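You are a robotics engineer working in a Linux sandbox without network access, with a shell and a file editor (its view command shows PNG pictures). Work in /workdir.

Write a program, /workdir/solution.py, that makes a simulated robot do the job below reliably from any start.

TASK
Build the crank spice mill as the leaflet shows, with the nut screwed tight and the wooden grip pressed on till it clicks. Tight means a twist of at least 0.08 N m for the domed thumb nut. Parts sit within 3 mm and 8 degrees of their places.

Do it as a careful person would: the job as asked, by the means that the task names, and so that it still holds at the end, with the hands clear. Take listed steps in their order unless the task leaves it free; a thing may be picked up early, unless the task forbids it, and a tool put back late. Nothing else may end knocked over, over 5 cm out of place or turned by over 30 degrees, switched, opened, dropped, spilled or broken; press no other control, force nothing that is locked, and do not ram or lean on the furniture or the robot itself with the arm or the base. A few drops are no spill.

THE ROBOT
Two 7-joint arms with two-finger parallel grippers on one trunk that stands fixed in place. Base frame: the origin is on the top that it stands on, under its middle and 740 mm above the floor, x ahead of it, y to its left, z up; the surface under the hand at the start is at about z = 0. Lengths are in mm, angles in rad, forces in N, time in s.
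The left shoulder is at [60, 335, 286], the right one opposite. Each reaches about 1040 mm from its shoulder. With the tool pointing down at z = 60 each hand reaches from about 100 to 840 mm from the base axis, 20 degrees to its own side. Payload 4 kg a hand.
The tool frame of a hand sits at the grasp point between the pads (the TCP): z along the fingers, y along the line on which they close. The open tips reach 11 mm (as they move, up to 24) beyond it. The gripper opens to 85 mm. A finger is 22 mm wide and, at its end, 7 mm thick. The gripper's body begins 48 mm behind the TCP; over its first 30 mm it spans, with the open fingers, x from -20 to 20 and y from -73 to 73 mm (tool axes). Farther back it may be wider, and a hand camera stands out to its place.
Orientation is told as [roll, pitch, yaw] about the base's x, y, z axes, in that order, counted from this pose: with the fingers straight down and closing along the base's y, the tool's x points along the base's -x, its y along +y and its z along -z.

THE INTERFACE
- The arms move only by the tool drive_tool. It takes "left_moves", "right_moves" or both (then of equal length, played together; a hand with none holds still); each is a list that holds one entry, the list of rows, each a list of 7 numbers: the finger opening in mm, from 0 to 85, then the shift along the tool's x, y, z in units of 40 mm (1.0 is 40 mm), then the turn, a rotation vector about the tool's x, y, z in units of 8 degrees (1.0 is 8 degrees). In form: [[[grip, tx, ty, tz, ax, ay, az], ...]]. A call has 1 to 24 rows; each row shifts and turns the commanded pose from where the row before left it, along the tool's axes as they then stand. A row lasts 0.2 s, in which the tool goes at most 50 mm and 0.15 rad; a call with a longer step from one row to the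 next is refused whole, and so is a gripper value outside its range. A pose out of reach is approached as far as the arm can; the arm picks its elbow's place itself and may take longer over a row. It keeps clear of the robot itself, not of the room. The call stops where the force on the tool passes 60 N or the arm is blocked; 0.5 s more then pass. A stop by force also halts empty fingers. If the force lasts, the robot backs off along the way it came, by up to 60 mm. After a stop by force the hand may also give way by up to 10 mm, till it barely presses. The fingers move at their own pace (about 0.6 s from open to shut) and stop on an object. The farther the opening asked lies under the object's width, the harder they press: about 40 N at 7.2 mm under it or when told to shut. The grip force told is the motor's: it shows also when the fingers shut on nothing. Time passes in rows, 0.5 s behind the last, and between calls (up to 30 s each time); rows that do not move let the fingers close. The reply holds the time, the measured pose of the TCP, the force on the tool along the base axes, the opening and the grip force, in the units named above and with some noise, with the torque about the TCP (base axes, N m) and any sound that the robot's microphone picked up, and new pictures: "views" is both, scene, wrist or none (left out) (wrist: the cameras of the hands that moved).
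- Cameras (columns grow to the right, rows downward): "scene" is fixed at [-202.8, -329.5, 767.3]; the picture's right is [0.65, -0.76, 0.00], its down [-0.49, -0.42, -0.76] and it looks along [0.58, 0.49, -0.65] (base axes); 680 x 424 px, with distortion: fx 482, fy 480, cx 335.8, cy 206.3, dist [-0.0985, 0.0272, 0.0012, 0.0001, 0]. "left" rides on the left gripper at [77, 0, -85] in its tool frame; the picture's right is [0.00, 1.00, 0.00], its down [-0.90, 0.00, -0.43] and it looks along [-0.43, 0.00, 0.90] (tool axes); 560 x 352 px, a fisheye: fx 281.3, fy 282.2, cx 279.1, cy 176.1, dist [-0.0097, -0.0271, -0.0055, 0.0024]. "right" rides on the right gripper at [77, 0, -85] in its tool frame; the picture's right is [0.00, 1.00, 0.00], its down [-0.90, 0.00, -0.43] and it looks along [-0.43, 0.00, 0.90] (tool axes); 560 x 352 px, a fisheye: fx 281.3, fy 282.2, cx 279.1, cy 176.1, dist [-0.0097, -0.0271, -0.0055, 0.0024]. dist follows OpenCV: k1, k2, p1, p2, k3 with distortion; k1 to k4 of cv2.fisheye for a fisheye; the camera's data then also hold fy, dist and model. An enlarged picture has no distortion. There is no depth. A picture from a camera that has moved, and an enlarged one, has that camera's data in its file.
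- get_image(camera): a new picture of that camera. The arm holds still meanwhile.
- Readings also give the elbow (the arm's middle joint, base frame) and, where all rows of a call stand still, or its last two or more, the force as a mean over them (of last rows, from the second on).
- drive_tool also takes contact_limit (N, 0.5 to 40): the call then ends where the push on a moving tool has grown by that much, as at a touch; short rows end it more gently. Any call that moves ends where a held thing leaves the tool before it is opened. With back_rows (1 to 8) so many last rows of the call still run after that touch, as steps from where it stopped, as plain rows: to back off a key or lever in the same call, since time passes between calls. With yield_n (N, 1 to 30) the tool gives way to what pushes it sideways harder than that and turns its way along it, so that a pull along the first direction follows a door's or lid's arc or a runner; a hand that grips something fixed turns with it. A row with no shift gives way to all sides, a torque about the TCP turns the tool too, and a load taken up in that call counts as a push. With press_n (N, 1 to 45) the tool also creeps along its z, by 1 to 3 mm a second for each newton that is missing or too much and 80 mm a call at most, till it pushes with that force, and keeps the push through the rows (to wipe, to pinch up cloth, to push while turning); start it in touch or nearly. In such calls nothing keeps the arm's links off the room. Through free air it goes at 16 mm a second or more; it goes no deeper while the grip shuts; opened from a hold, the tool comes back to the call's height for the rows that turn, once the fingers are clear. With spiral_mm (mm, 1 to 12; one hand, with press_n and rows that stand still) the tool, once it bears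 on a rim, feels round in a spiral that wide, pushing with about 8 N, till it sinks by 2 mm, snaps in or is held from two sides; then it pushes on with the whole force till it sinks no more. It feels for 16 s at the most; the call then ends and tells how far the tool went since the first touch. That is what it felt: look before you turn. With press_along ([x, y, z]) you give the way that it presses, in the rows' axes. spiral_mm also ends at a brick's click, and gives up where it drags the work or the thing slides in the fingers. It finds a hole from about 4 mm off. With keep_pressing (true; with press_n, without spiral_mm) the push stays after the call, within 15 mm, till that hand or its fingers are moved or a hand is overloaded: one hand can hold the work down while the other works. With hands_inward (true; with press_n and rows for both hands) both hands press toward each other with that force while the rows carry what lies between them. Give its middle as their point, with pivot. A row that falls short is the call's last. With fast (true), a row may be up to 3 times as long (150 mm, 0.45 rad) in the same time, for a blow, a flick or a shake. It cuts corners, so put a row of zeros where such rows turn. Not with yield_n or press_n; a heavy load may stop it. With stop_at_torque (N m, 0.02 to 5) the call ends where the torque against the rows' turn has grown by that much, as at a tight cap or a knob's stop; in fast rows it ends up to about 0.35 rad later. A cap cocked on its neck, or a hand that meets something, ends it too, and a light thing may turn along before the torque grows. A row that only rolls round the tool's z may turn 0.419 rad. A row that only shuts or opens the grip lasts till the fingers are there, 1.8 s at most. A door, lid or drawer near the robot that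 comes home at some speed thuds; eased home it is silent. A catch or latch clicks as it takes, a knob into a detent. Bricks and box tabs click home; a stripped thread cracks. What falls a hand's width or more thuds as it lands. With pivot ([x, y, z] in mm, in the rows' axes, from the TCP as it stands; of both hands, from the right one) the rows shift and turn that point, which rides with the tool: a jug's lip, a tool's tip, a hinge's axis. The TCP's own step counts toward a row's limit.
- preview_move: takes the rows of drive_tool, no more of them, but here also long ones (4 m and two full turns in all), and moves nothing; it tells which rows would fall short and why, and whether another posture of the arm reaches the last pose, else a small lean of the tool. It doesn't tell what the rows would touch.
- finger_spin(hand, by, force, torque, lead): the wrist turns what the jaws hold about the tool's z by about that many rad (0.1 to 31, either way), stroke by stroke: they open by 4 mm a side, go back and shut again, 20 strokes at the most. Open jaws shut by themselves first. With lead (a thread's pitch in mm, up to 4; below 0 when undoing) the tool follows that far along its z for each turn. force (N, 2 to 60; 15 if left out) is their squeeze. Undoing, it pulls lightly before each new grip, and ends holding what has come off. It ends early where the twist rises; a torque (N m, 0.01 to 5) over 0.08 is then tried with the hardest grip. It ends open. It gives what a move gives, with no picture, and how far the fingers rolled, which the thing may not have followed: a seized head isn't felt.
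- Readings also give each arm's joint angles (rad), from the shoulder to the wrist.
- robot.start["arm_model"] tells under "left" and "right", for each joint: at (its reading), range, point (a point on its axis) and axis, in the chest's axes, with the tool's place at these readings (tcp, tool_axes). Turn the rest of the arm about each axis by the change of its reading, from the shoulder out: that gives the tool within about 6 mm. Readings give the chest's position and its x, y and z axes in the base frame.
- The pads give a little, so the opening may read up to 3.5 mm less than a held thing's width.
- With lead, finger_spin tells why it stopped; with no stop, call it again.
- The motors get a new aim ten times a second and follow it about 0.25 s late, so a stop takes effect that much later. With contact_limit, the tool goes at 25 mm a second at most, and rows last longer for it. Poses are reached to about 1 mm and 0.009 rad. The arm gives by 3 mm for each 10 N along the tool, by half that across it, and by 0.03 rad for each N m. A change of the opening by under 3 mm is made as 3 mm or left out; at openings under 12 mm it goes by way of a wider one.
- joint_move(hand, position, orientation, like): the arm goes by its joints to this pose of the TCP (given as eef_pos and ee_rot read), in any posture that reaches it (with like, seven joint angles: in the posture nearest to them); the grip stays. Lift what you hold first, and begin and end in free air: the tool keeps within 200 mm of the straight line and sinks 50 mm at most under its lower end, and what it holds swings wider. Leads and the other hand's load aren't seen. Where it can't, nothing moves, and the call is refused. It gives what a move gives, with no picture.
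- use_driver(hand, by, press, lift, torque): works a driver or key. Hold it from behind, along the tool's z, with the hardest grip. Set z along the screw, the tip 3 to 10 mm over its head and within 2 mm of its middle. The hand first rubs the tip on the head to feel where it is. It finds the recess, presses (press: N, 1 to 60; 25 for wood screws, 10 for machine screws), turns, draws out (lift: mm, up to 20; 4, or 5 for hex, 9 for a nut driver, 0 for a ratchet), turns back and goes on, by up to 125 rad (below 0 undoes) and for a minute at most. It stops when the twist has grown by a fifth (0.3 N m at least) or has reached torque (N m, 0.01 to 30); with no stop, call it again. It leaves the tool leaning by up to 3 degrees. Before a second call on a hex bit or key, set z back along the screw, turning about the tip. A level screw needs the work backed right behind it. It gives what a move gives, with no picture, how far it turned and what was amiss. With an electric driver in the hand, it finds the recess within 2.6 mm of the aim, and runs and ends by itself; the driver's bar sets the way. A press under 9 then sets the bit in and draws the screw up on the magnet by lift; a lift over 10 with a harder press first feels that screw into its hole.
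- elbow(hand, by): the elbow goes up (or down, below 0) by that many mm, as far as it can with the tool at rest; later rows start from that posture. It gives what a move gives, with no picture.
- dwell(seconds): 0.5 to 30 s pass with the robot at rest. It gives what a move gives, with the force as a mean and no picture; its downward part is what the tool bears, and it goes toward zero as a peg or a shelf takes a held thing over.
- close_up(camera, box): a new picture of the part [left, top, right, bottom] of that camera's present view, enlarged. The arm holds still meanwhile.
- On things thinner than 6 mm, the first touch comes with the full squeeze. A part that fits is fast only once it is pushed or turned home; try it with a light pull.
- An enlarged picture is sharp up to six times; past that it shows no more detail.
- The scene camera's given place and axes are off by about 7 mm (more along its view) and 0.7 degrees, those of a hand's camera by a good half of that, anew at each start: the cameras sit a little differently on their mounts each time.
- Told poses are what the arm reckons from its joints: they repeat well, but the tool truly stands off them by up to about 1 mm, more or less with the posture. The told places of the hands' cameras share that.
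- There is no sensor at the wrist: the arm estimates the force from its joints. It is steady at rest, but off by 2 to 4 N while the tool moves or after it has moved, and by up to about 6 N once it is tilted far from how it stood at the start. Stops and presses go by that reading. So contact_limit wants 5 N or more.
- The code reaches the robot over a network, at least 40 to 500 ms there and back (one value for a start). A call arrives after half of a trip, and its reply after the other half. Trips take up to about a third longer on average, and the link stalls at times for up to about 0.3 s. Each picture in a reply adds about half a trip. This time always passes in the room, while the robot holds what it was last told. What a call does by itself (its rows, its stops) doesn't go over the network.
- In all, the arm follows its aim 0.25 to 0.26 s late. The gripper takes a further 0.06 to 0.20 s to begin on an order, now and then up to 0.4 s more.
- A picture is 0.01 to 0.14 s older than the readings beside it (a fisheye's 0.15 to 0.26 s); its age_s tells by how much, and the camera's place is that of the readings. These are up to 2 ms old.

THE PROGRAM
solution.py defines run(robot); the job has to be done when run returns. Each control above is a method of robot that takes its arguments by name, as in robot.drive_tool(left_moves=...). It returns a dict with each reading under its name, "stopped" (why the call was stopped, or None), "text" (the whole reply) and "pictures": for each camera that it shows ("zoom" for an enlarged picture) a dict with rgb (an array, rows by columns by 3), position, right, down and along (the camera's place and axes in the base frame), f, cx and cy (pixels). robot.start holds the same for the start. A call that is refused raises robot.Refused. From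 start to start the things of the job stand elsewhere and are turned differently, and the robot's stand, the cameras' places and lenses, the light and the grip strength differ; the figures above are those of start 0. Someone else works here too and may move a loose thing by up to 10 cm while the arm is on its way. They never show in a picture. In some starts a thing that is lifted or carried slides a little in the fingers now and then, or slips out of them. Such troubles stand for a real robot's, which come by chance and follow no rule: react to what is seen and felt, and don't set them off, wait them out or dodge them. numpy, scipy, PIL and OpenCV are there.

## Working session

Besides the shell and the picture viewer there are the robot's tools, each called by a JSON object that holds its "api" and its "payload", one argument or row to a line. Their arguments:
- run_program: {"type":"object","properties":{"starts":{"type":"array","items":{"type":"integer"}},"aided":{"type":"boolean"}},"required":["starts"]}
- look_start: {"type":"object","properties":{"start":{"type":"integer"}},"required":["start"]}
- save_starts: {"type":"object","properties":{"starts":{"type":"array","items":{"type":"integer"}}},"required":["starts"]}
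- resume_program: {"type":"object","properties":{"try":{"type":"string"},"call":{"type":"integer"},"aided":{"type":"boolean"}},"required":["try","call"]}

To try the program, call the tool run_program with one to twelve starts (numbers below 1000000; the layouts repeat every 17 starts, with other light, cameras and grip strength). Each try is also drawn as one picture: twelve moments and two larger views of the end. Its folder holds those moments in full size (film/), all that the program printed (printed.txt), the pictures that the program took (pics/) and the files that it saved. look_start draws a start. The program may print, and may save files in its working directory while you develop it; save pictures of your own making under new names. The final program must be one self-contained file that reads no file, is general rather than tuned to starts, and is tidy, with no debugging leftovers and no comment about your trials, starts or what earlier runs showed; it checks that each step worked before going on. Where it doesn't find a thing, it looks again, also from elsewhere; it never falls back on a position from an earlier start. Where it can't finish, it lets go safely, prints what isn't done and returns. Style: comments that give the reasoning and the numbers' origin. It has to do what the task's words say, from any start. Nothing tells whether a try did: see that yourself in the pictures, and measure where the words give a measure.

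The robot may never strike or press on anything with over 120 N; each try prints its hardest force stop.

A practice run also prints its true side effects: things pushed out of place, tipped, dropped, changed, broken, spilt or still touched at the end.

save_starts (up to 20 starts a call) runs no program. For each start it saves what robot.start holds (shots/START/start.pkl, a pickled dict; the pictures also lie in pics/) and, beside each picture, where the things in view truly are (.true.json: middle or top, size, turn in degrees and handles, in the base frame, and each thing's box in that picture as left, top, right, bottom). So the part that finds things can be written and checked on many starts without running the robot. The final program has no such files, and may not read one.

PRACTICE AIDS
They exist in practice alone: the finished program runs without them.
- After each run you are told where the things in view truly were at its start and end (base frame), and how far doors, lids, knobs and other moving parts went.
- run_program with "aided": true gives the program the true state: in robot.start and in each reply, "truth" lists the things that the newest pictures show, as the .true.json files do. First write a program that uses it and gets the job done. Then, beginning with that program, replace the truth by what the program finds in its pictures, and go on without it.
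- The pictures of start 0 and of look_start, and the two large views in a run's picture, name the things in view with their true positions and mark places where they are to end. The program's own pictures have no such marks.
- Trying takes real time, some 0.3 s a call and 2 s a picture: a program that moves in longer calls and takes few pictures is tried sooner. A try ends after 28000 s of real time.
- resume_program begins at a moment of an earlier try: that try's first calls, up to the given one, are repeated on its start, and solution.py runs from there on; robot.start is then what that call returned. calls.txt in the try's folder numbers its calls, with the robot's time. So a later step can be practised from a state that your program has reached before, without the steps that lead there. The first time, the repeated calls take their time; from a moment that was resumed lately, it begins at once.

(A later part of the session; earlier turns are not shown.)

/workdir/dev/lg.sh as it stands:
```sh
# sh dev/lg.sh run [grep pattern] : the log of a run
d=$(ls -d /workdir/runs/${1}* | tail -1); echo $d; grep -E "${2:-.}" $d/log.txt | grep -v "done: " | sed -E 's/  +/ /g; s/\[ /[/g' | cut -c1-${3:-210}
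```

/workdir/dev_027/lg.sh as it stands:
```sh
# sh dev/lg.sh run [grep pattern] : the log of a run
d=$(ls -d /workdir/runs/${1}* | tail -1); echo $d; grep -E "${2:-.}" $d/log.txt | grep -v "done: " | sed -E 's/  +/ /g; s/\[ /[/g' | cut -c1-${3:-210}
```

{"api": "run_program", "payload": {
  "starts": [13,14,15,16,19,21,22,24,25,26,28,29],
  "aided": true
}}

```text
start 13: the program ran to its end; ended at 1673 s after 711 calls; force stops 0; side effects: none; picture: runs/028_start13/film.png
truly, at the start (base frame, mm): mill body middle [371.0, -116.0, 43.0], turned -132.0 degrees; grounds drawer middle [253.0, 108.0, 24.0], turned -96.0 degrees; ring burr middle [282.0, 243.0, 19.0], turned 43.0 degrees; burr spindle middle [432.0, 88.0, 78.0], turned -96.0 degrees; brass hopper middle [374.0, 195.0, 29.0], turned -96.0 degrees; hopper cover middle [296.0, -305.0, 17.0], turned -90.0 degrees; spacer collar middle [401.0, -280.0, 10.0], turned -90.0 degrees; setting ring middle [401.0, -335.0, 9.0], turned -90.0 degrees; crank arm middle [394.0, -453.0, 12.0], turned -7.0 degrees; domed thumb nut middle [401.0, -393.0, 14.0], turned -90.0 degrees; crank grip middle [269.0, -410.0, 21.0], turned 165.0 degrees; crank tray middle [376.0, -335.0, 7.0], turned -90.0 degrees; burr tray middle [338.0, 149.0, 8.0], turned -96.0 degrees; leaflet middle [643.0, -147.0, 133.0], turned -90.0 degrees
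truly, at the end (base frame, mm): mill body middle [414.0, -113.0, 43.0], turned -88.0 degrees; grounds drawer middle [395.0, -114.0, 32.0], turned -88.0 degrees; ring burr middle [414.0, -114.0, 83.0], turned -32.0 degrees; burr spindle middle [414.0, -114.0, 125.0], turned -1.0 degrees; brass hopper middle [414.0, -113.0, 111.0], turned 161.0 degrees; hopper cover middle [414.0, -114.0, 143.0], turned -105.0 degrees; spacer collar middle [414.0, -114.0, 162.0], turned -154.0 degrees; setting ring middle [414.0, -114.0, 174.0], turned -167.0 degrees; crank arm middle [415.0, -153.0, 187.0], turned -90.0 degrees; domed thumb nut middle [414.0, -114.0, 197.0], turned 25.0 degrees; crank grip middle [415.0, -194.0, 194.0], turned 180.0 degrees; crank tray middle [376.0, -335.0, 7.0], turned -90.0 degrees
the body is not where it was
trouble: the drawer still stands out by 35.5 mm
the body is not where it was
trouble: the drawer still stands out by 39.1 mm
trouble: the right hand fell 5 mm and 0.01 rad short (no reason given)
the mill is built

start 14: the program ran to its end; ended at 1256 s after 574 calls; force stops 0; side effects: none; picture: runs/028_start14/film.png
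truly, at the start (base frame, mm): mill body middle [365.0, -110.0, 43.0], turned -91.0 degrees; grounds drawer middle [259.0, 101.0, 24.0], turned -89.0 degrees; ring burr middle [241.0, 227.0, 19.0], turned -96.0 degrees; burr spindle middle [450.0, 67.0, 78.0], turned -95.0 degrees; brass hopper middle [390.0, 173.0, 29.0], turned -95.0 degrees; hopper cover middle [303.0, -336.0, 17.0], turned 101.0 degrees; spacer collar middle [401.0, -280.0, 10.0], turned -90.0 degrees; setting ring middle [401.0, -335.0, 9.0], turned -90.0 degrees; crank arm middle [398.0, -433.0, 24.0], turned 1.0 degrees; domed thumb nut middle [401.0, -393.0, 14.0], turned -90.0 degrees; crank grip middle [170.0, -342.0, 17.0], turned -121.0 degrees; crank tray middle [376.0, -335.0, 7.0], turned -90.0 degrees; leaflet middle [636.0, -110.0, 133.0], turned -90.0 degrees; burr tray middle [355.0, 126.0, 8.0], turned -95.0 degrees
truly, at the end (base frame, mm): mill body middle [366.0, -110.0, 43.0], turned -91.0 degrees; grounds drawer middle [346.0, -109.0, 32.0], turned -91.0 degrees; ring burr middle [366.0, -110.0, 83.0], turned -120.0 degrees; burr spindle middle [365.0, -110.0, 125.0], turned -3.0 degrees; brass hopper middle [366.0, -110.0, 111.0], turned 160.0 degrees; hopper cover middle [365.0, -110.0, 143.0], turned 176.0 degrees; spacer collar middle [365.0, -110.0, 162.0], turned -171.0 degrees; setting ring middle [365.0, -110.0, 174.0], turned -169.0 degrees; crank arm middle [364.0, -149.0, 187.0], turned -92.0 degrees; domed thumb nut middle [365.0, -110.0, 197.0], turned 35.0 degrees; crank grip middle [363.0, -189.0, 195.0], turned 38.0 degrees; crank tray middle [376.0, -335.0, 7.0], turned -90.0 degrees
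trouble: the hopper is not where it was measured
the hopper is not where it was
the mill is built

start 15: the program ran to its end; ended at 1404 s after 665 calls; force stops 0; side effects: none; picture: runs/028_start15/film.png
truly, at the start (base frame, mm): mill body middle [318.0, 90.0, 43.0], turned -180.0 degrees; grounds drawer middle [253.0, 296.0, 24.0], turned -96.0 degrees; ring burr middle [255.0, 401.0, 19.0], turned -96.0 degrees; burr spindle middle [432.0, 275.0, 78.0], turned -96.0 degrees; brass hopper middle [374.0, 383.0, 29.0], turned -96.0 degrees; hopper cover middle [296.0, -105.0, 17.0], turned -90.0 degrees; spacer collar middle [401.0, -80.0, 10.0], turned -90.0 degrees; setting ring middle [401.0, -135.0, 9.0], turned -90.0 degrees; crank arm middle [405.0, -120.0, 26.0], turned 134.0 degrees; domed thumb nut middle [401.0, -193.0, 14.0], turned -90.0 degrees; crank grip middle [180.0, -112.0, 17.0], turned 15.0 degrees; crank tray middle [376.0, -135.0, 7.0], turned -90.0 degrees; burr tray middle [338.0, 336.0, 8.0], turned -96.0 degrees; leaflet middle [647.0, 110.0, 133.0], turned -90.0 degrees
truly, at the end (base frame, mm): mill body middle [334.0, 90.0, 43.0], turned -90.0 degrees; grounds drawer middle [314.0, 89.0, 32.0], turned -90.0 degrees; ring burr middle [334.0, 90.0, 83.0], turned -111.0 degrees; burr spindle middle [334.0, 89.0, 125.0], turned 90.0 degrees; brass hopper middle [333.0, 89.0, 111.0], turned -142.0 degrees; hopper cover middle [334.0, 89.0, 143.0], turned -136.0 degrees; spacer collar middle [334.0, 89.0, 162.0], turned -6.0 degrees; setting ring middle [334.0, 89.0, 174.0], turned -136.0 degrees; crank arm middle [334.0, 50.0, 187.0], turned -90.0 degrees; domed thumb nut middle [334.0, 89.0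, 197.0], turned 58.0 degrees; crank grip middle [334.0, 9.0, 194.0], turned 125.0 degrees; burr tray middle [338.0, 336.0, 8.0], turned -96.0 degrees; crank tray middle [376.0, -135.0, 7.0], turned -90.0 degrees
the mill is built

start 16: the program ran to its end; ended at 710 s after 335 calls; force stops 0; side effects: none; picture: runs/028_start16/film.png
truly, at the start (base frame, mm): mill body middle [314.0, -89.0, 43.0], turned 131.0 degrees; grounds drawer middle [242.0, 101.0, 24.0], turned -88.0 degrees; ring burr middle [199.0, 201.0, 19.0], turned 59.0 degrees; burr spindle middle [421.0, 107.0, 78.0], turned -88.0 degrees; brass hopper middle [348.0, 205.0, 29.0], turned -88.0 degrees; hopper cover middle [206.0, -343.0, 17.0], turned -84.0 degrees; spacer collar middle [308.0, -306.0, 10.0], turned -84.0 degrees; setting ring middle [314.0, -361.0, 9.0], turned -84.0 degrees; crank arm middle [379.0, -384.0, 25.0], turned 124.0 degrees; domed thumb nut middle [320.0, -418.0, 14.0], turned -84.0 degrees; crank grip middle [169.0, -429.0, 21.0], turned -69.0 degrees; crank tray middle [289.0, -364.0, 7.0], turned -84.0 degrees; burr tray middle [320.0, 154.0, 8.0], turned -88.0 degrees; leaflet middle [595.0, -131.0, 133.0], turned -90.0 degrees
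truly, at the end (base frame, mm): mill body middle [334.0, -87.0, 43.0], turned -90.0 degrees; grounds drawer middle [314.0, -86.0, 32.0], turned -90.0 degrees; ring burr middle [333.0, -87.0, 83.0], turned 74.0 degrees; burr spindle middle [334.0, -87.0, 125.0], turned -151.0 degrees; brass hopper middle [334.0, -88.0, 111.0], turned -148.0 degrees; hopper cover middle [334.0, -88.0, 143.0], turned 66.0 degrees; spacer collar middle [308.0, -306.0, 10.0], turned -84.0 degrees; setting ring middle [314.0, -361.0, 9.0], turned -84.0 degrees; crank arm middle [379.0, -384.0, 25.0], turned 124.0 degrees; domed thumb nut middle [320.0, -418.0, 14.0], turned -84.0 degrees; crank grip middle [169.0, -429.0, 21.0], turned -69.0 degrees; crank tray middle [289.0, -363.0, 7.0], turned -84.0 degrees
trouble: the left hand fell 181 mm and 0.01 rad short (out of reach)
trouble: the left hand fell 179 mm and 0.01 rad short (out of reach)
trouble: the left hand fell 180 mm and 0.01 rad short (out of reach)
trouble: the left hand fell 180 mm and 0.01 rad short (out of reach)
trouble: the left hand fell 178 mm and 0.01 rad short (out of reach)
not done: put the collar on; put the setting ring on; put the crank on; screw the nut tight; press the grip on

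start 19: the program ran to its end; ended at 1310 s after 649 calls; force stops 0; side effects: none; picture: runs/028_start19/film.png
truly, at the start (base frame, mm): mill body middle [370.0, -105.0, 43.0], turned -83.0 degrees; grounds drawer middle [287.0, 122.0, 24.0], turned -179.0 degrees; ring burr middle [149.0, 154.0, 15.0], turned -180.0 degrees; burr spindle middle [476.0, 80.0, 78.0], turned -90.0 degrees; brass hopper middle [406.0, 180.0, 29.0], turned -90.0 degrees; hopper cover middle [274.0, -316.0, 18.0], turned -88.0 degrees; spacer collar middle [401.0, -280.0, 10.0], turned -90.0 degrees; setting ring middle [401.0, -335.0, 9.0], turned -90.0 degrees; crank arm middle [510.0, -448.0, 12.0], turned 2.0 degrees; domed thumb nut middle [401.0, -393.0, 14.0], turned -90.0 degrees; crank grip middle [193.0, -397.0, 17.0], turned 105.0 degrees; leaflet middle [642.0, -111.0, 133.0], turned -91.0 degrees; crank tray middle [376.0, -335.0, 7.0], turned -90.0 degrees; burr tray middle [376.0, 130.0, 8.0], turned -90.0 degrees
truly, at the end (base frame, mm): mill body middle [371.0, -104.0, 43.0], turned -83.0 degrees; grounds drawer middle [352.0, -107.0, 32.0], turned -83.0 degrees; ring burr middle [371.0, -105.0, 83.0], turned 125.0 degrees; burr spindle middle [372.0, -104.0, 125.0], turned 7.0 degrees; brass hopper middle [370.0, -105.0, 111.0], turned 165.0 degrees; hopper cover middle [371.0, -104.0, 143.0], turned -59.0 degrees; spacer collar middle [371.0, -104.0, 162.0], turned -170.0 degrees; setting ring middle [372.0, -104.0, 174.0], turned -166.0 degrees; crank arm middle [377.0, -143.0, 187.0], turned -82.0 degrees; domed thumb nut middle [372.0, -105.0, 197.0], turned 91.0 degrees; crank grip middle [383.0, -183.0, 194.0], turned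 -52.0 degrees; crank tray middle [376.0, -335.0, 7.0], turned -90.0 degrees
trouble: the ring burr is not where it was measured
the ring burr is not where it was
trouble: the left hand fell 5 mm and 0.01 rad short (no reason given)
the mill is built

start 21: the program ran to its end; ended at 1321 s after 618 calls; force stops 0; side effects: none; picture: runs/028_start21/film.png
truly, at the start (base frame, mm): mill body middle [319.0, 71.0, 43.0], turned 83.0 degrees; grounds drawer middle [258.0, 306.0, 24.0], turned -96.0 degrees; ring burr middle [225.0, 426.0, 19.0], turned 105.0 degrees; burr spindle middle [437.0, 286.0, 78.0], turned -96.0 degrees; brass hopper middle [378.0, 393.0, 29.0], turned -96.0 degrees; hopper cover middle [289.0, -94.0, 17.0], turned 61.0 degrees; spacer collar middle [401.0, -80.0, 10.0], turned -90.0 degrees; setting ring middle [401.0, -135.0, 9.0], turned -90.0 degrees; crank arm middle [473.0, -144.0, 16.0], turned 0.0 degrees; domed thumb nut middle [401.0, -193.0, 14.0], turned -90.0 degrees; crank grip middle [141.0, -203.0, 17.0], turned 6.0 degrees; crank tray middle [376.0, -135.0, 7.0], turned -90.0 degrees; burr tray middle [343.0, 347.0, 8.0], turned -96.0 degrees; leaflet middle [636.0, 90.0, 133.0], turned -90.0 degrees
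truly, at the end (base frame, mm): mill body middle [341.0, 70.0, 43.0], turned -93.0 degrees; grounds drawer middle [321.0, 70.0, 32.0], turned -93.0 degrees; ring burr middle [340.0, 71.0, 83.0], turned 45.0 degrees; burr spindle middle [340.0, 70.0, 125.0], turned 176.0 degrees; brass hopper middle [340.0, 71.0, 111.0], turned -141.0 degrees; hopper cover middle [340.0, 71.0, 143.0], turned 1.0 degrees; spacer collar middle [340.0, 71.0, 162.0], turned -82.0 degrees; setting ring middle [340.0, 71.0, 174.0], turned -150.0 degrees; crank arm middle [339.0, 31.0, 187.0], turned -93.0 degrees; domed thumb nut middle [340.0, 70.0, 197.0], turned 46.0 degrees; crank grip middle [336.0, -9.0, 195.0], turned 141.0 degrees; burr tray middle [343.0, 347.0, 8.0], turned -96.0 degrees; crank tray middle [376.0, -135.0, 7.0], turned -90.0 degrees
the body is not where it was
the mill is built

start 22: the program ran to its end; ended at 1547 s after 700 calls; force stops 0; side effects: none; picture: runs/028_start22/film.png
truly, at the start (base frame, mm): mill body middle [291.0, 194.0, 43.0], turned -159.0 degrees; grounds drawer middle [196.0, 380.0, 24.0], turned -90.0 degrees; ring burr middle [4.0, 473.0, 15.0], turned 4.0 degrees; burr spindle middle [376.0, 380.0, 78.0], turned -90.0 degrees; brass hopper middle [306.0, 480.0, 29.0], turned -90.0 degrees; hopper cover middle [196.0, -5.0, 17.0], turned -90.0 degrees; spacer collar middle [301.0, 20.0, 10.0], turned -90.0 degrees; setting ring middle [301.0, -35.0, 9.0], turned -90.0 degrees; crank arm middle [233.0, 80.0, 14.0], turned 178.0 degrees; domed thumb nut middle [301.0, -93.0, 14.0], turned -90.0 degrees; crank grip middle [108.0, 6.0, 17.0], turned 131.0 degrees; leaflet middle [542.0, 194.0, 133.0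], turned -91.0 degrees; crank tray middle [276.0, -35.0, 7.0], turned -90.0 degrees; burr tray middle [276.0, 430.0, 8.0], turned -90.0 degrees
truly, at the end (base frame, mm): mill body middle [331.0, 193.0, 43.0], turned -90.0 degrees; grounds drawer middle [150.0, 163.0, 20.0], turned -150.0 degrees; ring burr middle [4.0, 473.0, 15.0], turned 4.0 degrees; burr spindle middle [377.0, 380.0, 78.0], turned -92.0 degrees; brass hopper middle [306.0, 480.0, 29.0], turned -90.0 degrees; hopper cover middle [196.0, -5.0, 17.0], turned -90.0 degrees; spacer collar middle [301.0, 20.0, 10.0], turned -90.0 degrees; setting ring middle [301.0, -35.0, 9.0], turned -90.0 degrees; crank arm middle [233.0, 80.0, 14.0], turned 178.0 degrees; domed thumb nut middle [301.0, -93.0, 14.0], turned -90.0 degrees; crank grip middle [108.0, 6.0, 17.0], turned 131.0 degrees; burr tray middle [276.0, 430.0, 8.0], turned -90.0 degrees; crank tray middle [276.0, -35.0, 7.0], turned -90.0 degrees
the crank is not where it was
looking for the crank: the left hand fell 7 mm and 0.02 rad short (no reason given)
trouble: the drawer can't be taken in a way that suits its place
trouble: the drawer can't be taken in a way that suits its place
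trouble: the drawer can't be taken in a way that suits its place
trouble: the drawer can't be taken in a way that suits its place
trouble: the drawer can't be taken in a way that suits its place
not done: slide the drawer in; put the ring burr on; put the spindle on; put the hopper on; put the cover on;

start 24: the program ran to its end; ended at 559 s after 295 calls; force stops 0; side effects: none; picture: runs/028_start24/film.png
truly, at the start (base frame, mm): mill body middle [397.0, 95.0, 43.0], turned -125.0 degrees; grounds drawer middle [296.0, 332.0, 24.0], turned 176.0 degrees; ring burr middle [168.0, 340.0, 15.0], turned -129.0 degrees; burr spindle middle [476.0, 280.0, 78.0], turned -90.0 degrees; brass hopper middle [406.0, 380.0, 29.0], turned -90.0 degrees; hopper cover middle [296.0, -105.0, 17.0], turned -90.0 degrees; spacer collar middle [401.0, -80.0, 10.0], turned -90.0 degrees; setting ring middle [401.0, -135.0, 9.0], turned -90.0 degrees; crank arm middle [404.0, -51.0, 20.0], turned -169.0 degrees; domed thumb nut middle [401.0, -193.0, 14.0], turned -90.0 degrees; crank grip middle [142.0, -188.0, 17.0], turned -144.0 degrees; crank tray middle [376.0, -135.0, 7.0], turned -90.0 degrees; burr tray middle [376.0, 330.0, 8.0], turned -90.0 degrees; leaflet middle [645.0, 96.0, 133.0], turned -89.0 degrees
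truly, at the end (base frame, mm): mill body middle [400.0, 95.0, 43.0], turned -90.0 degrees; grounds drawer middle [381.0, 96.0, 32.0], turned -90.0 degrees; ring burr middle [401.0, 95.0, 83.0], turned -130.0 degrees; burr spindle middle [400.0, 95.0, 125.0], turned -120.0 degrees; brass hopper middle [406.0, 380.0, 29.0], turned -90.0 degrees; hopper cover middle [296.0, -105.0, 17.0], turned -90.0 degrees; spacer collar middle [401.0, -80.0, 10.0], turned -90.0 degrees; setting ring middle [401.0, -135.0, 9.0], turned -90.0 degrees; crank arm middle [404.0, -51.0, 20.0], turned -169.0 degrees; domed thumb nut middle [401.0, -193.0, 14.0], turned -90.0 degrees; crank grip middle [142.0, -188.0, 17.0], turned -144.0 degrees; burr tray middle [376.0, 330.0, 8.0], turned -90.0 degrees; crank tray middle [376.0, -135.0, 7.0], turned -90.0 degrees
trouble: the right hand fell 12 mm and 0.92 rad short (out of reach)
trouble: the right hand fell 14 mm and 0.93 rad short (out of reach)
trouble: the right hand fell 13 mm and 0.93 rad short (out of reach)
trouble: the right hand fell 13 mm and 0.93 rad short (out of reach)
trouble: the right hand fell 14 mm and 0.93 rad short (out of reach)
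trouble: the right hand fell 266 mm and 0.73 rad short (out of reach)
trouble: the right hand fell 263 mm and 0.73 rad short (out of reach)
not done: put the hopper on; put the cover on; put the collar on; put the setting ring on; put the crank on; s

start 25: the program ran to its end; ended at 1515 s after 656 calls; force stops 0; side effects: none; picture: runs/028_start25/film.png
truly, at the start (base frame, mm): mill body middle [345.0, 169.0, 43.0], turned 67.0 degrees; grounds drawer middle [296.0, 380.0, 24.0], turned -90.0 degrees; ring burr middle [186.0, 423.0, 15.0], turned -162.0 degrees; burr spindle middle [476.0, 380.0, 78.0], turned -90.0 degrees; brass hopper middle [406.0, 480.0, 29.0], turned -90.0 degrees; hopper cover middle [296.0, -5.0, 17.0], turned -90.0 degrees; spacer collar middle [401.0, 20.0, 10.0], turned -90.0 degrees; setting ring middle [401.0, -35.0, 9.0], turned -90.0 degrees; crank arm middle [495.0, -104.0, 24.0], turned -117.0 degrees; domed thumb nut middle [401.0, -93.0, 14.0], turned -90.0 degrees; crank grip middle [187.0, -123.0, 17.0], turned 171.0 degrees; crank tray middle [376.0, -35.0, 7.0], turned -90.0 degrees; burr tray middle [376.0, 430.0, 8.0], turned -90.0 degrees; leaflet middle [644.0, 204.0, 133.0], turned -90.0 degrees
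truly, at the end (base frame, mm): mill body middle [362.0, 170.0, 43.0], turned -87.0 degrees; grounds drawer middle [341.0, 169.0, 32.0], turned -86.0 degrees; ring burr middle [362.0, 170.0, 83.0], turned -172.0 degrees; burr spindle middle [362.0, 170.0, 125.0], turned -87.0 degrees; brass hopper middle [363.0, 170.0, 111.0], turned -165.0 degrees; hopper cover middle [363.0, 170.0, 143.0], turned -135.0 degrees; spacer collar middle [362.0, 170.0, 162.0], turned 24.0 degrees; setting ring middle [362.0, 170.0, 174.0], turned -143.0 degrees; crank arm middle [365.0, 131.0, 187.0], turned -86.0 degrees; domed thumb nut middle [362.0, 170.0, 197.0], turned 1.0 degrees; crank grip middle [368.0, 91.0, 194.0], turned 149.0 degrees; burr tray middle [376.0, 430.0, 8.0], turned -90.0 degrees; crank tray middle [376.0, -35.0, 7.0], turned -90.0 degrees
the body is not where it was
trouble: the cover is not where it was measured
the cover is not where it was
the mill is built

start 26: the program ran to its end; ended at 449 s after 226 calls; force stops 0; side effects: none; picture: runs/028_start26/film.png
truly, at the start (base frame, mm): mill body middle [376.0, -83.0, 43.0], turned -9.0 degrees; grounds drawer middle [296.0, 80.0, 24.0], turned -90.0 degrees; ring burr middle [134.0, 55.0, 15.0], turned 151.0 degrees; burr spindle middle [476.0, 80.0, 78.0], turned -90.0 degrees; brass hopper middle [406.0, 180.0, 29.0], turned -90.0 degrees; hopper cover middle [257.0, -305.0, 17.0], turned -89.0 degrees; spacer collar middle [362.0, -278.0, 10.0], turned -89.0 degrees; setting ring middle [363.0, -333.0, 9.0], turned -89.0 degrees; crank arm middle [499.0, -379.0, 22.0], turned 10.0 degrees; domed thumb nut middle [364.0, -391.0, 14.0], turned -89.0 degrees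; crank grip middle [249.0, -407.0, 21.0], turned -79.0 degrees; crank tray middle [338.0, -334.0, 7.0], turned -89.0 degrees; leaflet middle [636.0, -110.0, 133.0], turned -90.0 degrees; burr tray middle [376.0, 130.0, 8.0], turned -90.0 degrees; leaflet middle [634.0, -90.0, 793.0], turned -90.0 degrees
truly, at the end (base frame, mm): mill body middle [329.0, -88.0, 43.0], turned -90.0 degrees; grounds drawer middle [296.0, 80.0, 24.0], turned -90.0 degrees; ring burr middle [134.0, 55.0, 15.0], turned 151.0 degrees; burr spindle middle [476.0, 80.0, 78.0], turned -90.0 degrees; brass hopper middle [406.0, 180.0, 29.0], turned -90.0 degrees; hopper cover middle [257.0, -305.0, 17.0], turned -89.0 degrees; spacer collar middle [362.0, -278.0, 10.0], turned -89.0 degrees; setting ring middle [363.0, -333.0, 9.0], turned -89.0 degrees; crank arm middle [499.0, -379.0, 22.0], turned 10.0 degrees; domed thumb nut middle [364.0, -391.0, 14.0], turned -89.0 degrees; crank grip middle [249.0, -407.0, 21.0], turned -79.0 degrees; crank tray middle [338.0, -334.0, 7.0], turned -89.0 degrees
trouble: the pictures of the body don't agree
trouble: the right hand fell 28 mm and 0.00 rad short (out of reach)
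trouble: the right hand fell 22 mm and 0.01 rad short (out of reach)
trouble: the right hand fell 27 mm and 0.01 rad short (out of reach)
trouble: the right hand fell 27 mm and 0.01 rad short (out of reach)
trouble: the right hand fell 24 mm and 0.01 rad short (out of reach)
not done: stand the body ready; slide the drawer in; put the ring burr on; put the spindle on; put the hopper

start 28: the program ran to its end; ended at 701 s after 343 calls; force stops 0; side effects: none; picture: runs/028_start28/film.png
truly, at the start (base frame, mm): mill body middle [371.0, 91.0, 43.0], turned 79.0 degrees; grounds drawer middle [197.0, 282.0, 24.0], turned -97.0 degrees; ring burr middle [199.0, 387.0, 19.0], turned -97.0 degrees; burr spindle middle [375.0, 260.0, 78.0], turned -97.0 degrees; brass hopper middle [318.0, 367.0, 29.0], turned -97.0 degrees; hopper cover middle [234.0, -135.0, 17.0], turned -166.0 degrees; spacer collar middle [351.0, -130.0, 10.0], turned -90.0 degrees; setting ring middle [351.0, -185.0, 9.0], turned -90.0 degrees; crank arm middle [366.0, -70.0, 12.0], turned -5.0 degrees; domed thumb nut middle [351.0, -243.0, 14.0], turned -90.0 degrees; crank grip middle [156.0, -237.0, 17.0], turned 105.0 degrees; leaflet middle [586.0, 40.0, 133.0], turned -90.0 degrees; crank tray middle [326.0, -185.0, 7.0], turned -90.0 degrees; burr tray middle [282.0, 321.0, 8.0], turned -97.0 degrees; leaflet middle [584.0, 500.0, 793.0], turned -90.0 degrees
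truly, at the end (base frame, mm): mill body middle [397.0, 91.0, 43.0], turned -88.0 degrees; grounds drawer middle [377.0, 91.0, 32.0], turned -88.0 degrees; ring burr middle [396.0, 91.0, 83.0], turned -127.0 degrees; burr spindle middle [397.0, 91.0, 125.0], turned 150.0 degrees; brass hopper middle [318.0, 367.0, 29.0], turned -97.0 degrees; hopper cover middle [234.0, -135.0, 17.0], turned -166.0 degrees; spacer collar middle [351.0, -130.0, 10.0], turned -90.0 degrees; setting ring middle [351.0, -185.0, 9.0], turned -90.0 degrees; crank arm middle [366.0, -70.0, 12.0], turned -5.0 degrees; domed thumb nut middle [351.0, -243.0, 14.0], turned -90.0 degrees; crank grip middle [156.0, -237.0, 17.0], turned 105.0 degrees; crank tray middle [326.0, -185.0, 7.0], turned -90.0 degrees; burr tray middle [282.0, 321.0, 8.0], turned -97.0 degrees
the body is not where it was
trouble: the drawer still stands out by 33.5 mm
trouble: the right hand fell 7 mm and 0.41 rad short (out of reach)
trouble: the right hand fell 6 mm and 0.41 rad short (out of reach)
trouble: the right hand fell 5 mm and 0.41 rad short (out of reach)
trouble: the right hand fell 6 mm and 0.41 rad short (out of reach)
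trouble: the right hand fell 6 mm and 0.40 rad short (out of reach)
trouble: the right hand fell 391 mm and 0.26 rad short (out of reach)
trouble: the right hand fell 387 mm and 0.26 rad short (out of reach)
trouble: the right hand fell 385 mm and 0.26 rad short (out of reach)
not done: put the hopper on; put the cover on; put the collar on; put the setting ring on; put the crank on; s

start 29: the program ran to its end; ended at 1519 s after 671 calls; force stops 1, the hardest at 62 N; side effects: none; picture: runs/028_start29/film.png
truly, at the start (base frame, mm): mill body middle [330.0, 255.0, 43.0], turned 19.0 degrees; grounds drawer middle [236.0, 423.0, 24.0], turned -85.0 degrees; ring burr middle [203.0, 562.0, 19.0], turned 19.0 degrees; burr spindle middle [415.0, 440.0, 78.0], turned -85.0 degrees; brass hopper middle [336.0, 533.0, 29.0], turned -85.0 degrees; hopper cover middle [236.0, 68.0, 18.0], turned -119.0 degrees; spacer collar middle [351.0, 70.0, 10.0], turned -90.0 degrees; setting ring middle [351.0, 15.0, 9.0], turned -90.0 degrees; crank arm middle [364.0, 130.0, 12.0], turned 176.0 degrees; domed thumb nut middle [351.0, -43.0, 14.0], turned -90.0 degrees; crank grip middle [249.0, -61.0, 21.0], turned 171.0 degrees; crank tray middle [326.0, 15.0, 7.0], turned -90.0 degrees; burr tray middle [310.0, 480.0, 8.0], turned -85.0 degrees; leaflet middle [590.0, 204.0, 133.0], turned -90.0 degrees
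truly, at the end (base frame, mm): mill body middle [332.0, 256.0, 43.0], turned -90.0 degrees; grounds drawer middle [194.0, 322.0, 27.0], turned -114.0 degrees; ring burr middle [203.0, 562.0, 19.0], turned 19.0 degrees; burr spindle middle [415.0, 440.0, 78.0], turned -85.0 degrees; brass hopper middle [336.0, 533.0, 29.0], turned -85.0 degrees; hopper cover middle [236.0, 68.0, 18.0], turned -119.0 degrees; spacer collar middle [351.0, 70.0, 10.0], turned -90.0 degrees; setting ring middle [351.0, 15.0, 9.0], turned -90.0 degrees; crank arm middle [364.0, 130.0, 12.0], turned 176.0 degrees; domed thumb nut middle [351.0, -43.0, 14.0], turned -90.0 degrees; crank grip middle [249.0, -61.0, 21.0], turned 171.0 degrees; burr tray middle [310.0, 480.0, 8.0], turned -85.0 degrees; crank tray middle [326.0, 15.0, 7.0], turned -90.0 degrees
trouble: the left hand fell 108 mm and 0.37 rad short (stopped in row 9 (left hand): the held thing left the t
the drawer is not where it was
looking for the drawer: the left hand fell 10 mm and 0.06 rad short (no reason given)
looking for the drawer: the left hand fell 353 mm and 1.07 rad short (stopped in row 5 (left hand): the arm wa
looking for the drawer: the left hand fell 2 mm and 0.05 rad short (no reason given)
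looking for the drawer: the right hand fell 75 mm and 0.48 rad short (stopped in row 12 (right hand): the forc
looking for the drawer: the right hand fell 9 mm and 0.05 rad short (no reason given)
looking for the drawer: the right hand fell 101 mm and 0.42 rad short (stopped in row 10 (right hand): the arm
trouble: the drawer is not to be found
looking for the drawer: the left hand fell 28 mm and 0.08 rad short (no reason given)
looking for the drawer: the left hand fell 360 mm and 1.04 rad short (stopped in row 4 (left hand): the arm wa
looking for the drawer: the left hand fell 3 mm and 0.05 rad short (no reason given)
looking for the drawer: the right hand fell 153 mm and 0.29 rad short (stopped in row 9 (right hand): the arm 
trouble: the drawer is not to be found
looking for the drawer: the left hand fell 9 mm and 0.07 rad short (no reason given)
looking for the drawer: the left hand fell 346 mm and 0.99 rad short (stopped in row 6 (left hand): the arm wa
looking for the drawer: the left hand fell 6 mm and 0.01 rad short (no reason given)
looking for the drawer: the right hand fell 131 mm and 0.25 rad short (stopped in row 9 (right hand): the arm 
trouble: the drawer is not to be found
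looking for the drawer: the left hand fell 45 mm and 0.05 rad short (stopped in row 5 (left hand): the arm was
looking for the drawer: the left hand fell 11 mm and 0.04 rad short (no reason given)
looking for the drawer: the right hand fell 97 mm and 0.18 rad short (stopped in row 11 (right hand): the arm 
trouble: the drawer is not to be found
not done: slide the drawer in; put the ring burr on; put the spindle on; put the hopper on; put the cover on;
```

```bash
cd /workdir; for s in 16 24 28 26; do sh dev/lg.sh 028_start$s "SHORT|   at |site" 520 | head -5; done
```

```text
/workdir/runs/028_start16
[83 v38 191s] site [330. -88.7 0. ][0. 0. -90.] []
[115 v43 263s] site [331.8 -86.8 0. ][0. 0. -90.2] []
[327 v80 668s] SHORT left [-1.2 1.2 -0.2 0. 0.2 1.9 1.9] model [-1.2 1.2 0. 0. 0. 1.9 1.9] goal [282.6 -323.9 67.9][180. 0. 37.5] [-1.2 1.2 0. 0.7 -0. 1.3 1.9] time: 668.1 | left hand out of reach, approached as far as the arm can: row 9 (row 9: joint 4 at its end (1 is at the shoulder); short by 6.0 mm and 0.0 rad) | left joints allow a turn about the tool's z of: [4.887, -1.047]
[327 v80 668s] at arrived < go < cross < travel < look < inspect < locate < pick < fetch < put_on < stack < attempt [('left', '[286.5 -315.4 248.4][179.8 0.1 37.9]', 85.3), ('right', '[309.7 -561.1 244.6][-179.9 -0.3 -42.4]', 34.8)]
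/workdir/runs/028_start24
[77 v36 162s] site [400. 94.6 0. ][0. 0. -90.] []
[105 v41 209s] site [399.5 94.3 0. ][0. 0. -90.4] []
[270 v72 498s] SHORT right [1. 1.3 -0.1 0. -0.2 1.5 0.9] model [1. 1.3 0. 0. -0.3 1.6 0.9] goal [395.5 374.2 186.5][-180. 0. 157.5] [1.1 1.3 0. 0. 0. 1.8 1.6] time: 498.5 | right hand out of reach, approached as far as the arm can: row 9 (row 9: joint 4 at its end (1 is at the shoulder); short by 1.0 mm and 0.07 rad) | right joints allow a turn about the tool's z of: [3.84, -2.094]
[270 v72 498s] at arrived < go < cross < travel < look < inspect < locate < pick < fetch < put_on < stack < attempt [('left', '[311.2 559.8 245.9][-179.9 0. 42.4]', 16.8), ('right', '[402.2 384.1 188. ][179.3 -22.6 110. ]', 85.2)]
/workdir/runs/028_start28
[81 v38 181s] site [370. 91. 0.][0. 0. -90.] []
[105 v43 228s] site [370.9 91. 0. ][0. 0. -89.] []
[206 v64 419s] at slide_drawer_in < attempt [('left', '[312.7 90.4 154.4][-179.8 0.1 -177.5]', 85.2), ('right', '[393.7 -392.3 244.7][-179.8 0.2 -10.4]', 85.2)]
[314 v84 626s] SHORT right [1.2 1.3 0.3 0. -0.2 1.8 -0.9] model [1.2 1.3 0. 0. 0.1 1.8 -0.9] goal [316.5 357.9 165.7][180. 1.1 -4.5] [1.2 1.3 0. 0. -0. 1.8 -1.3] time: 625.6 | right hand out of reach, approached as far as the arm can: row 14 (row 14: joint 4 at its end (1 is at the shoulder); short by 3.0 mm and 0.087 rad) | right joints allow a turn about the tool's z of: [2.094, -3.84]
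/workdir/runs/028_start26
[68 v33 118s] at survey < attempt [('left', '[309.9 560.4 245.2][180. 0.1 42.7]', 85.3), ('right', '[371.8 -483.1 249.5][179.8 0.1 -26.3]', 85.3)]
[142 v70 270s] site [330. -88.4 0. ][0. 0. -90.] []
[174 v74 335s] SHORT right [3.1 -0.5 1.6 2.3 0.7 1. 1.3] model [1.1 0.1 0. 2.2 0. 0.8 2.1] goal [192.8 -87.2 135.9][-180. 0. 179.9] [1.1 0.2 0. 2.3 -0. 0.6 2.1] time: 334.6 | right hand out of reach, approached as far as the arm can: row 14 (row 14: joint 1 at its end (1 is at the shoulder); short by 28.0 mm and 0.0 rad) | right joints allow a turn about the tool's z of: [4.363, -1.92]
[174 v74 335s] at arrived < go < cross < travel < look < shows_mouth < stand_body < attempt [('left', '[310.3 561.1 245.1][180. 0.1 42.6]', 44.7), ('right', '[192.3 -86.9 163.7][-179.9 0.1 179.7]', 85.3)]
```

```bash
cd /workdir; sh dev/lg.sh 028_start13 "." 230 | sed -n '/STEP 2/,/STEP 3/p'; sh dev/lg.sh 028_start28 "." 230 | sed -n '/STEP 2/,/STEP 3/p' | tail -12; for s in 21 25; do sh dev/lg.sh 028_start$s "." 230 | grep -B4 -A3 "body is not"; done
```

```text
[96 v41 233s] STEP 2 real 377s
[101 v43 245s] inspect right drawer True [0.52 0.56] [223. 110.8 4. ][0. 0. -96.1] TRUE d[0.2 0.4 0.6] yaw -96 tilt 0
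[101 v43 245s] grasp drawer right cost 0.0 [236.9 109.3 25.5][180. 0. -6.1] open 85.0 strain 0.0
[110 v45 258s] held drawer w 78.1 [0.62] [222.9 110.3 4.3][0.1 0.3 -95.8] J [1.2 0.8 0. 1.8 -0. 0.6 -1.2] TRUE d[0.2 0.8 0.1] yaw -96 tilt 0
[113 v46 265s] check drawer 0.62 TRUE d[-0.9 0.5 -0.5] yaw -91 tilt 0
[115 v47 267s] check drawer 0.61 TRUE d[-0.1 0.2 0.1] yaw -91 tilt 0
[123 v47 281s] lower False [277.7 -116. 13. ][-0.1 0. -90.3] F [-0.5 -1.1 1.4]
[123 v47 281s] release drawer [277.7 -116. 13. ][-0.1 0. -90.3]
[129 v49 291s] inspect right body True [0.62 0.49] [375.4 -115.7 0. ][0. 0. -88.5] TRUE d[0.6 0.7 -0. ] yaw -89 tilt 0
[132 v50 299s] drawer 34.398718415420205 [0.31] [290.9 -115.6 12. ][0. 0. -90.2] TRUE d[-15.9 -0.3 -0.4] yaw -91 tilt 7
[150 v52 347s] inspect right body False [0.07 0.24] [375.5 -116. 0. ][0. 0. -87.6] TRUE d[22.5 1. -0. ] yaw -88 tilt 0
[150 v52 347s] the body is not where it was
[150 v52 347s] seek body
[158 v56 363s] inspect right body True [0.65 0.52] [398.3 -114.9 0. ][0. 0. 2.5] TRUE d[-0.3 -0.1 0. ] yaw -88 tilt 0
[162 v57 375s] drawer 35.52615040242546 [0.38] [312.7 -116.6 12. ][0. 0. -87.8] TRUE d[-15.7 -0.5 -0.4] yaw -88 tilt 7
[162 v57 375s] trouble: the drawer still stands out by 35.5 mm
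[162 v57 375s] at slide_drawer_in < attempt [('left', '[311.3 559.4 244.1][180. 0. 42.2]', 0.0), ('right', '[311.8 -117. 146.9][-180. -0.3 -177.5]', 85.1)]
[168 v59 389s] inspect right body True [0.65 0.52] [397.9 -114.9 0. ][0. 0. -87.6] TRUE d[0.1 -0.1 0. ] yaw -88 tilt 0
[172 v60 399s] drawer 34.91421577027137 [0.4] [313. -116.5 12. ][0. 0. -88.] TRUE d[-16. -0.5 -0.4] yaw -88 tilt 7
[190 v62 445s] inspect right body False [0.08 0.26] [400.7 -114. 0. ][0. 0. -87.7] TRUE d[12.3 -0. -0. ] yaw -88 tilt 0
[190 v62 445s] the body is not where it was
[190 v62 445s] seek body
[198 v66 462s] inspect right body True [0.68 0.49] [412.4 -113.8 0. ][0. 0. 2.3] TRUE d[0.6 -0.2 0. ] yaw -88 tilt 0
[203 v67 475s] drawer 39.12511658809228 [0.55] [323.3 -116.4 12. ][0. 0. -87.6] TRUE d[-0.3 0.1 0.6] yaw -88 tilt 0
[203 v67 475s] trouble: the drawer still stands out by 39.1 mm
[203 v67 475s] at slide_drawer_in < attempt [('left', '[309.9 560. 243.9][179.9 0.1 42.6]', 0.0), ('right', '[326.1 -114.8 148. ][-180. -0.1 -177.6]', 85.1)]
[209 v69 489s] inspect right body True [0.66 0.49] [412.7 -113.5 0. ][0. 0. -87.7] TRUE d[0.3 -0.5 -0. ] yaw -88 tilt 0
[213 v70 499s] drawer 39.36669814590425 [0.56] [323.3 -116.4 12. ][0. 0. -87.7] TRUE d[-0.3 0.2 0.6] yaw -88 tilt 0
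[233 v72 550s] inspect right body True [0.68 0.52] [414.4 -113.9 0. ][0. 0. -87.7] TRUE d[0.6 -0.1 -0. ] yaw -88 tilt 0
[237 v73 562s] drawer -1.1598589185460924 [0.52] [365.6 -114.7 12. ][0. 0. -87.6] TRUE d[-0.6 -0.5 0.6] yaw -88 tilt 0
[237 v73 562s] STEP 3 real 814s
[195 v59 395s] inspect left body False [0.1 0.21] [377.4 89.7 0. ][0. 0. -87.9] TRUE d[18.6 1.3 -0. ] yaw -88 tilt 0
[195 v59 395s] the body is not where it was
[195 v59 395s] seek body
[203 v63 411s] inspect left body True [0.67 0.52] [396.3 90.4 0. ][0. 0. 2.] TRUE d[-0.3 0.6 -0. ] yaw -88 tilt 0
[206 v64 419s] drawer 33.506417536487334 [0.5] [312.8 89.5 12. ][0. 0. -89.6] TRUE d[-0.8 0.3 0.6] yaw -90 tilt 0
[206 v64 419s] trouble: the drawer still stands out by 33.5 mm
[206 v64 419s] at slide_drawer_in < attempt [('left', '[312.7 90.4 154.4][-179.8 0.1 -177.5]', 85.2), ('right', '[393.7 -392.3 244.7][-179.8 0.2 -10.4]', 85.2)]
[212 v66 432s] inspect left body True [0.64 0.51] [396.3 90.5 0. ][0. 0. -88.] TRUE d[-0.3 0.5 -0. ] yaw -88 tilt 0
[216 v67 442s] drawer 33.26630715574254 [0.52] [313.1 89.4 12. ][0. 0. -89.6] TRUE d[-1.1 0.4 0.6] yaw -90 tilt 0
[230 v69 471s] inspect left body True [0.66 0.52] [397.1 90.5 0. ][0. 0. -88.] TRUE d[-0.1 0.5 -0. ] yaw -88 tilt 0
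[233 v70 479s] drawer -1.362089862253299 [0.59] [348.5 89. 12. ][0. 0. -88.] TRUE d[-1.5 0.9 0.6] yaw -88 tilt 0
[233 v70 479s] STEP 3 real 712s
[158 v54 317s] check drawer 0.65 TRUE d[-0.1 1.9 0.5] yaw -89 tilt 1
[166 v54 329s] lower False [236.6 69.4 12.3][-0.2 -0.2 -89.6] F [-2.1 -0.4 1.4]
[166 v54 329s] release drawer [236.6 69.4 12.3][-0.2 -0.2 -89.6]
[175 v56 350s] inspect left body False [0.12 0.18] [326.6 71. 0. ][0. 0. -93.2] TRUE d[14.4 -1. 0. ] yaw -93 tilt 0
[175 v56 350s] the body is not where it was
[175 v56 350s] seek body
[183 v60 365s] inspect left body True [0.74 0.57] [340.1 70.3 0. ][0. 0. 86.8] TRUE d[0.9 -0.3 0. ] yaw -93 tilt 0
[186 v61 373s] drawer 51.49128988739639 [0.31] [238.6 72.8 12. ][0. 0. -91.5] TRUE d[-3.6 -1. -1.4] yaw -89 tilt 7
[158 v56 340s] check drawer 0.63 TRUE d[0.1 -0.5 0.5] yaw -89 tilt 1
[166 v56 354s] lower False [257.7 166.8 12.7][0.3 0.3 -88.9] F [-2.9 -1.4 0.7]
[166 v56 354s] release drawer [257.7 166.8 12.7][0.3 0.3 -88.9]
[175 v58 376s] inspect left body False [0.1 0.21] [347. 168.4 0. ][0. 0. -85.9] TRUE d[12. 0.6 0. ] yaw -86 tilt 0
[175 v58 376s] the body is not where it was
[175 v58 376s] seek body
[183 v62 394s] inspect left body True [0.62 0.65] [359.4 169.3 0. ][0. 0. 4.] TRUE d[-0.4 -0.3 0. ] yaw -86 tilt 0
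[186 v63 402s] drawer 47.432378343094854 [0.33] [262. 164.5 12. ][0. 0. -87.4] TRUE d[-7. 1.2 -1.4] yaw -89 tilt 7
```

```bash
cd /workdir; sh dev/lg.sh 028_start29 "." 560 | sed -n '/STEP 2/,$p' | grep -v "looking for" | head -22 | sed -E 's/joints allow a turn[^|]*//; s/the commanded pose is now.*//'
```

```text
[98 v43 239s] STEP 2 real 409s
[103 v45 249s] inspect left drawer True [0.59 0.63] [205.3 420.3 4. ][0. 0. -84.6] TRUE d[0.8 -0.2 0.6] yaw -85 tilt 0
[103 v45 249s] grasp drawer left cost 0.45 [248.3 424.4 29. ][180. 25.8 5.4] open 85.0 strain 0.0
[119 v47 272s] held drawer w 78.1 [0.61] [205.8 420.1 4. ][0.1 0.2 -85.1] J [0.4 0.7 0.1 2.2 -0.2 0.7 0. ] TRUE d[-2. 0. -0.2] yaw -85 tilt 0
[121 v47 289s] STOP drive_tool stopped in row 9 (left hand): the held thing left the tool; 
[121 v47 289s] SHORT left [-0.2 0.4 0.4 2.4 -0.2 0.9 0.2] model [-0.6 0.4 0. 2.4 -0.1 0.9 -0. ] goal [156.7 186.7 45. ][-180. 25.8 -59.2] [-1. 0.6 0. 2.3 -0. 0.7 -0. ] time: 288.8 | left | stopped in row 9 (left hand): the held thing left the tool; 
[121 v47 289s] trouble: the left hand fell 108 mm and 0.37 rad short (stopped in row 9 (left hand): the held thing left the tool; 
[121 v47 289s] load drawer [154.3 291.6 85.3][-0.1 0.1 -128.5] TRUE d[16.2 48.1 -77.7] yaw -114 tilt 8
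[121 v47 289s] at arrived < go < cross < travel < set_down < fetch < enter_drawer < slide_drawer_in < attempt [('left', '[187.3 266.8 110.2][-179.8 25.9 -37.7]', 70.0), ('right', '[384.5 -227.4 245.5][180. 0.2 17.9]', 85.1)]
[126 v49 299s] inspect left drawer False [0.03 0.06] [202.3 418.5 4. ][0. 0. -84.1] TRUE d[-38.1 -99.6 3.6] yaw -114 tilt 8
[126 v49 299s] the drawer is not where it was
[126 v49 299s] seek drawer
[134 v53 317s] inspect left drawer False [0.29 0.3 ] [165.2 331.4 0. ][0. 0. -113.1] TRUE d[1.2 2.4 7.6] yaw -114 tilt 8
[138 v55 322s] inspect left drawer False [0.31 0.31] [165.3 331.4 0. ][0. 0. -113.1] TRUE d[1.1 2.4 7.6] yaw -114 tilt 8
[146 v59 340s] inspect left drawer False [0.29 0.31] [160.8 333. 0. ][0. 0. -113.1] TRUE d[5.6 0.8 7.6] yaw -114 tilt 8
[150 v61 344s] inspect left drawer False [0.29 0.31] [160.8 333.1 0. ][0. 0. -113.1] TRUE d[5.6 0.7 7.6] yaw -114 tilt 8
[159 v65 366s] inspect left drawer False [0.31 0.28] [165. 331.5 0. ][0. 0. -113.2] TRUE d[1.4 2.3 7.6] yaw -114 tilt 8
[163 v67 374s] inspect left drawer False [0.12 0.15] [234.5 596.8 0. ][0. 0. 3.3] TRUE d[-38.8 -304.8 7.6] yaw -114 tilt 8
[177 v73 411s] inspect left drawer False [0.29 0.32] [236.7 304.8 0. ][0. 0. 67.] TRUE d[-15.1 5.5 7.6] yaw -114 tilt 8
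[181 v75 415s] inspect left drawer False [0.26 0.33] [237.2 304.6 -0. ][0. 0. 67.5] TRUE d[-15.5 5.9 7.6] yaw -114 tilt 8
[189 v79 434s] inspect left drawer False [0.29 0.33] [236.6 304.9 0. ][0. 0. 67.2] TRUE d[-15. 5.4 7.6] yaw -114 tilt 8
[193 v81 438s] inspect left drawer False [0.28 0.32] [236.7 304.8 0. ][0. 0. 67.1] TRUE d[-15. 5.5 7.6] yaw -114 tilt 8
```

```bash
cd /workdir; sh dev/lg.sh 028_start29 "SHORT" 700 | sed -n '3,9p' | sed -E 's/(left|right) joints allow a turn[^|]*//; s/the commanded pose is now.*//; s/hardest press[^|]*//; s/stops so far[^|]*//'; grep -h "SLID" runs/028*/log.txt | cut -c1-130;  sh dev/lg.sh 028_start28 "." 230 | sed -n '/STEP 2/,/STEP 3/p' | tail -18 | head -6
```

```text
[240 v100 539s] SHORT left [0.6 1. -0.2 1. 0.2 0.9 -0.1] model [0.7 1. 0. 1. 0. 0.9 0. ] goal [657.8 788.3 123.1][180. -17.2 38.6] [0.7 1. 0. 0.8 -0. 1. 0. ] time: 539.3 | 
[243 v100 545s] SHORT left [0.6 1. -0.2 0.8 0.2 1.1 -0.1] model [0.7 1. 0. 0.8 0. 1.1 0. ] goal [545.3 440.3 227.8][179.1 -19.4 -21.3] [0.4 0.4 0. 1.7 0.3 0.8 -0.9] time: 544.6 | | | stopped in row 5 (left hand): the arm was blocked (hand on something outside); 
[259 v105 586s] SHORT right [0.7 0.9 0.3 1.1 -0.1 1.2 -0.3] model [0.5 0.9 0. 1.1 0.1 1.2 -0.5] goal [673.8 -71.4 146. ][180. 0. -22.3] [0.4 1. 0. 0.7 0. 1.4 -0.8] time: 586.3 | | | stopped in row 12 (right hand): the force on the tool passed its limit at 62 N (the readings are from after the stop); 
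[260 v105 590s] SHORT right [0.8 0.2 0.3 1.8 -0.1 1.2 -0.7] model [0.5 0.2 0. 1.8 -0. 1.2 -0.8] goal [369.5 -144.5 250.7][180. 0. -16.2] [0.5 0.2 0. 1.8 -0. 1.1 -0.8] time: 590.0 | | 
[263 v105 596s] SHORT right [1. -0.2 0. 2.2 0. 1.1 -0.5] model [1. -0.2 0. 2.2 -0. 1.1 -0.5] goal [66.1 -163. 250.7][180. 0. 52.8] [1.5 -0.3 0. 2.3 -0. 1.1 -0.6] time: 596.2 | | the right upper arm leant on something, up to 46 N | | | stopped in row 10 (right hand): the arm was blocked (upper arm on something outside); 
[370 v150 843s] SHORT left [0.6 1. -0.2 0.9 0.3 1. -0.2] model [0.7 1. 0. 0.9 0.1 0.9 -0.1] goal [670.4 788. 123.1][180. -17.2 35.4] [0.6 1.1 0. 0.8 0. 1. -0. ] time: 842.9 | | | 
[373 v150 848s] SHORT left [0.6 1. -0.2 0.9 0.3 1.1 -0.2] model [0.7 1. 0. 0.9 0.1 1.1 -0.1] goal [415. 506.1 247.2][177.9 -8.3 -21.7] [0.6 0.2 0. 1.8 0.2 1.1 -1. ] time: 847.8 | | | | stopped in row 4 (left hand): the arm was blocked (hand on something outside); 
[159 v53 344s] check ring burr 0.7 SLID [ 0.6 -0.6 -0.9][ 0.1 -0.8 -0.1]  TRUE d[-0.4 -0.5  0.3] yaw -120 tilt 1
[452 v106 842s] check nut 0.64 SLID [-0.  -0.1 -3.8][ 3.  -0.9 -0. ]  TRUE d[0.1 0.7 1. ] yaw -150 tilt 0
[516 v119 906s] check nut 0.66 SLID [-0.5 -0.8 -0.2][-4.5  2.4 -0.1]  TRUE d[-0.4 -1.1 -0.4] yaw -105 tilt 0
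[671 v201 1484s] check drawer 0.66 SLID [-0.   1.1 -5.8][ 3.2 -0.1 -0.1]  TRUE d[-0.8 -1.   0.7] yaw -150 tilt 3
[235 v71 512s] check ring burr 0.53 SLID [-1.  -0.  -0.9][0.4 0.4 0. ]  TRUE d[0.8 0.7 0.2] yaw -172 tilt 1
[159 v53 323s] check drawer 0.63 TRUE d[-0.7 -1. 0.6] yaw -89 tilt 0
[161 v54 325s] check drawer 0.61 TRUE d[-1.2 -0.9 -0.1] yaw -89 tilt 0
[169 v54 338s] lower False [278. 89. 13.][0.2 -0.3 -89. ] F [0.3 2.4 0. ]
[169 v54 338s] release drawer [278. 89. 13.][0.2 -0.3 -89. ]
[178 v56 359s] inspect left body True [0.66 0.56] [375.7 91.4 0. ][0. 0. -87.] TRUE d[0.3 -0.4 0. ] yaw -87 tilt 0
[181 v57 367s] drawer 33.96132594291595 [0.36] [291.8 88.4 12. ][0. 0. -88.9] TRUE d[-15.8 -0. -0.4] yaw -89 tilt 7
```

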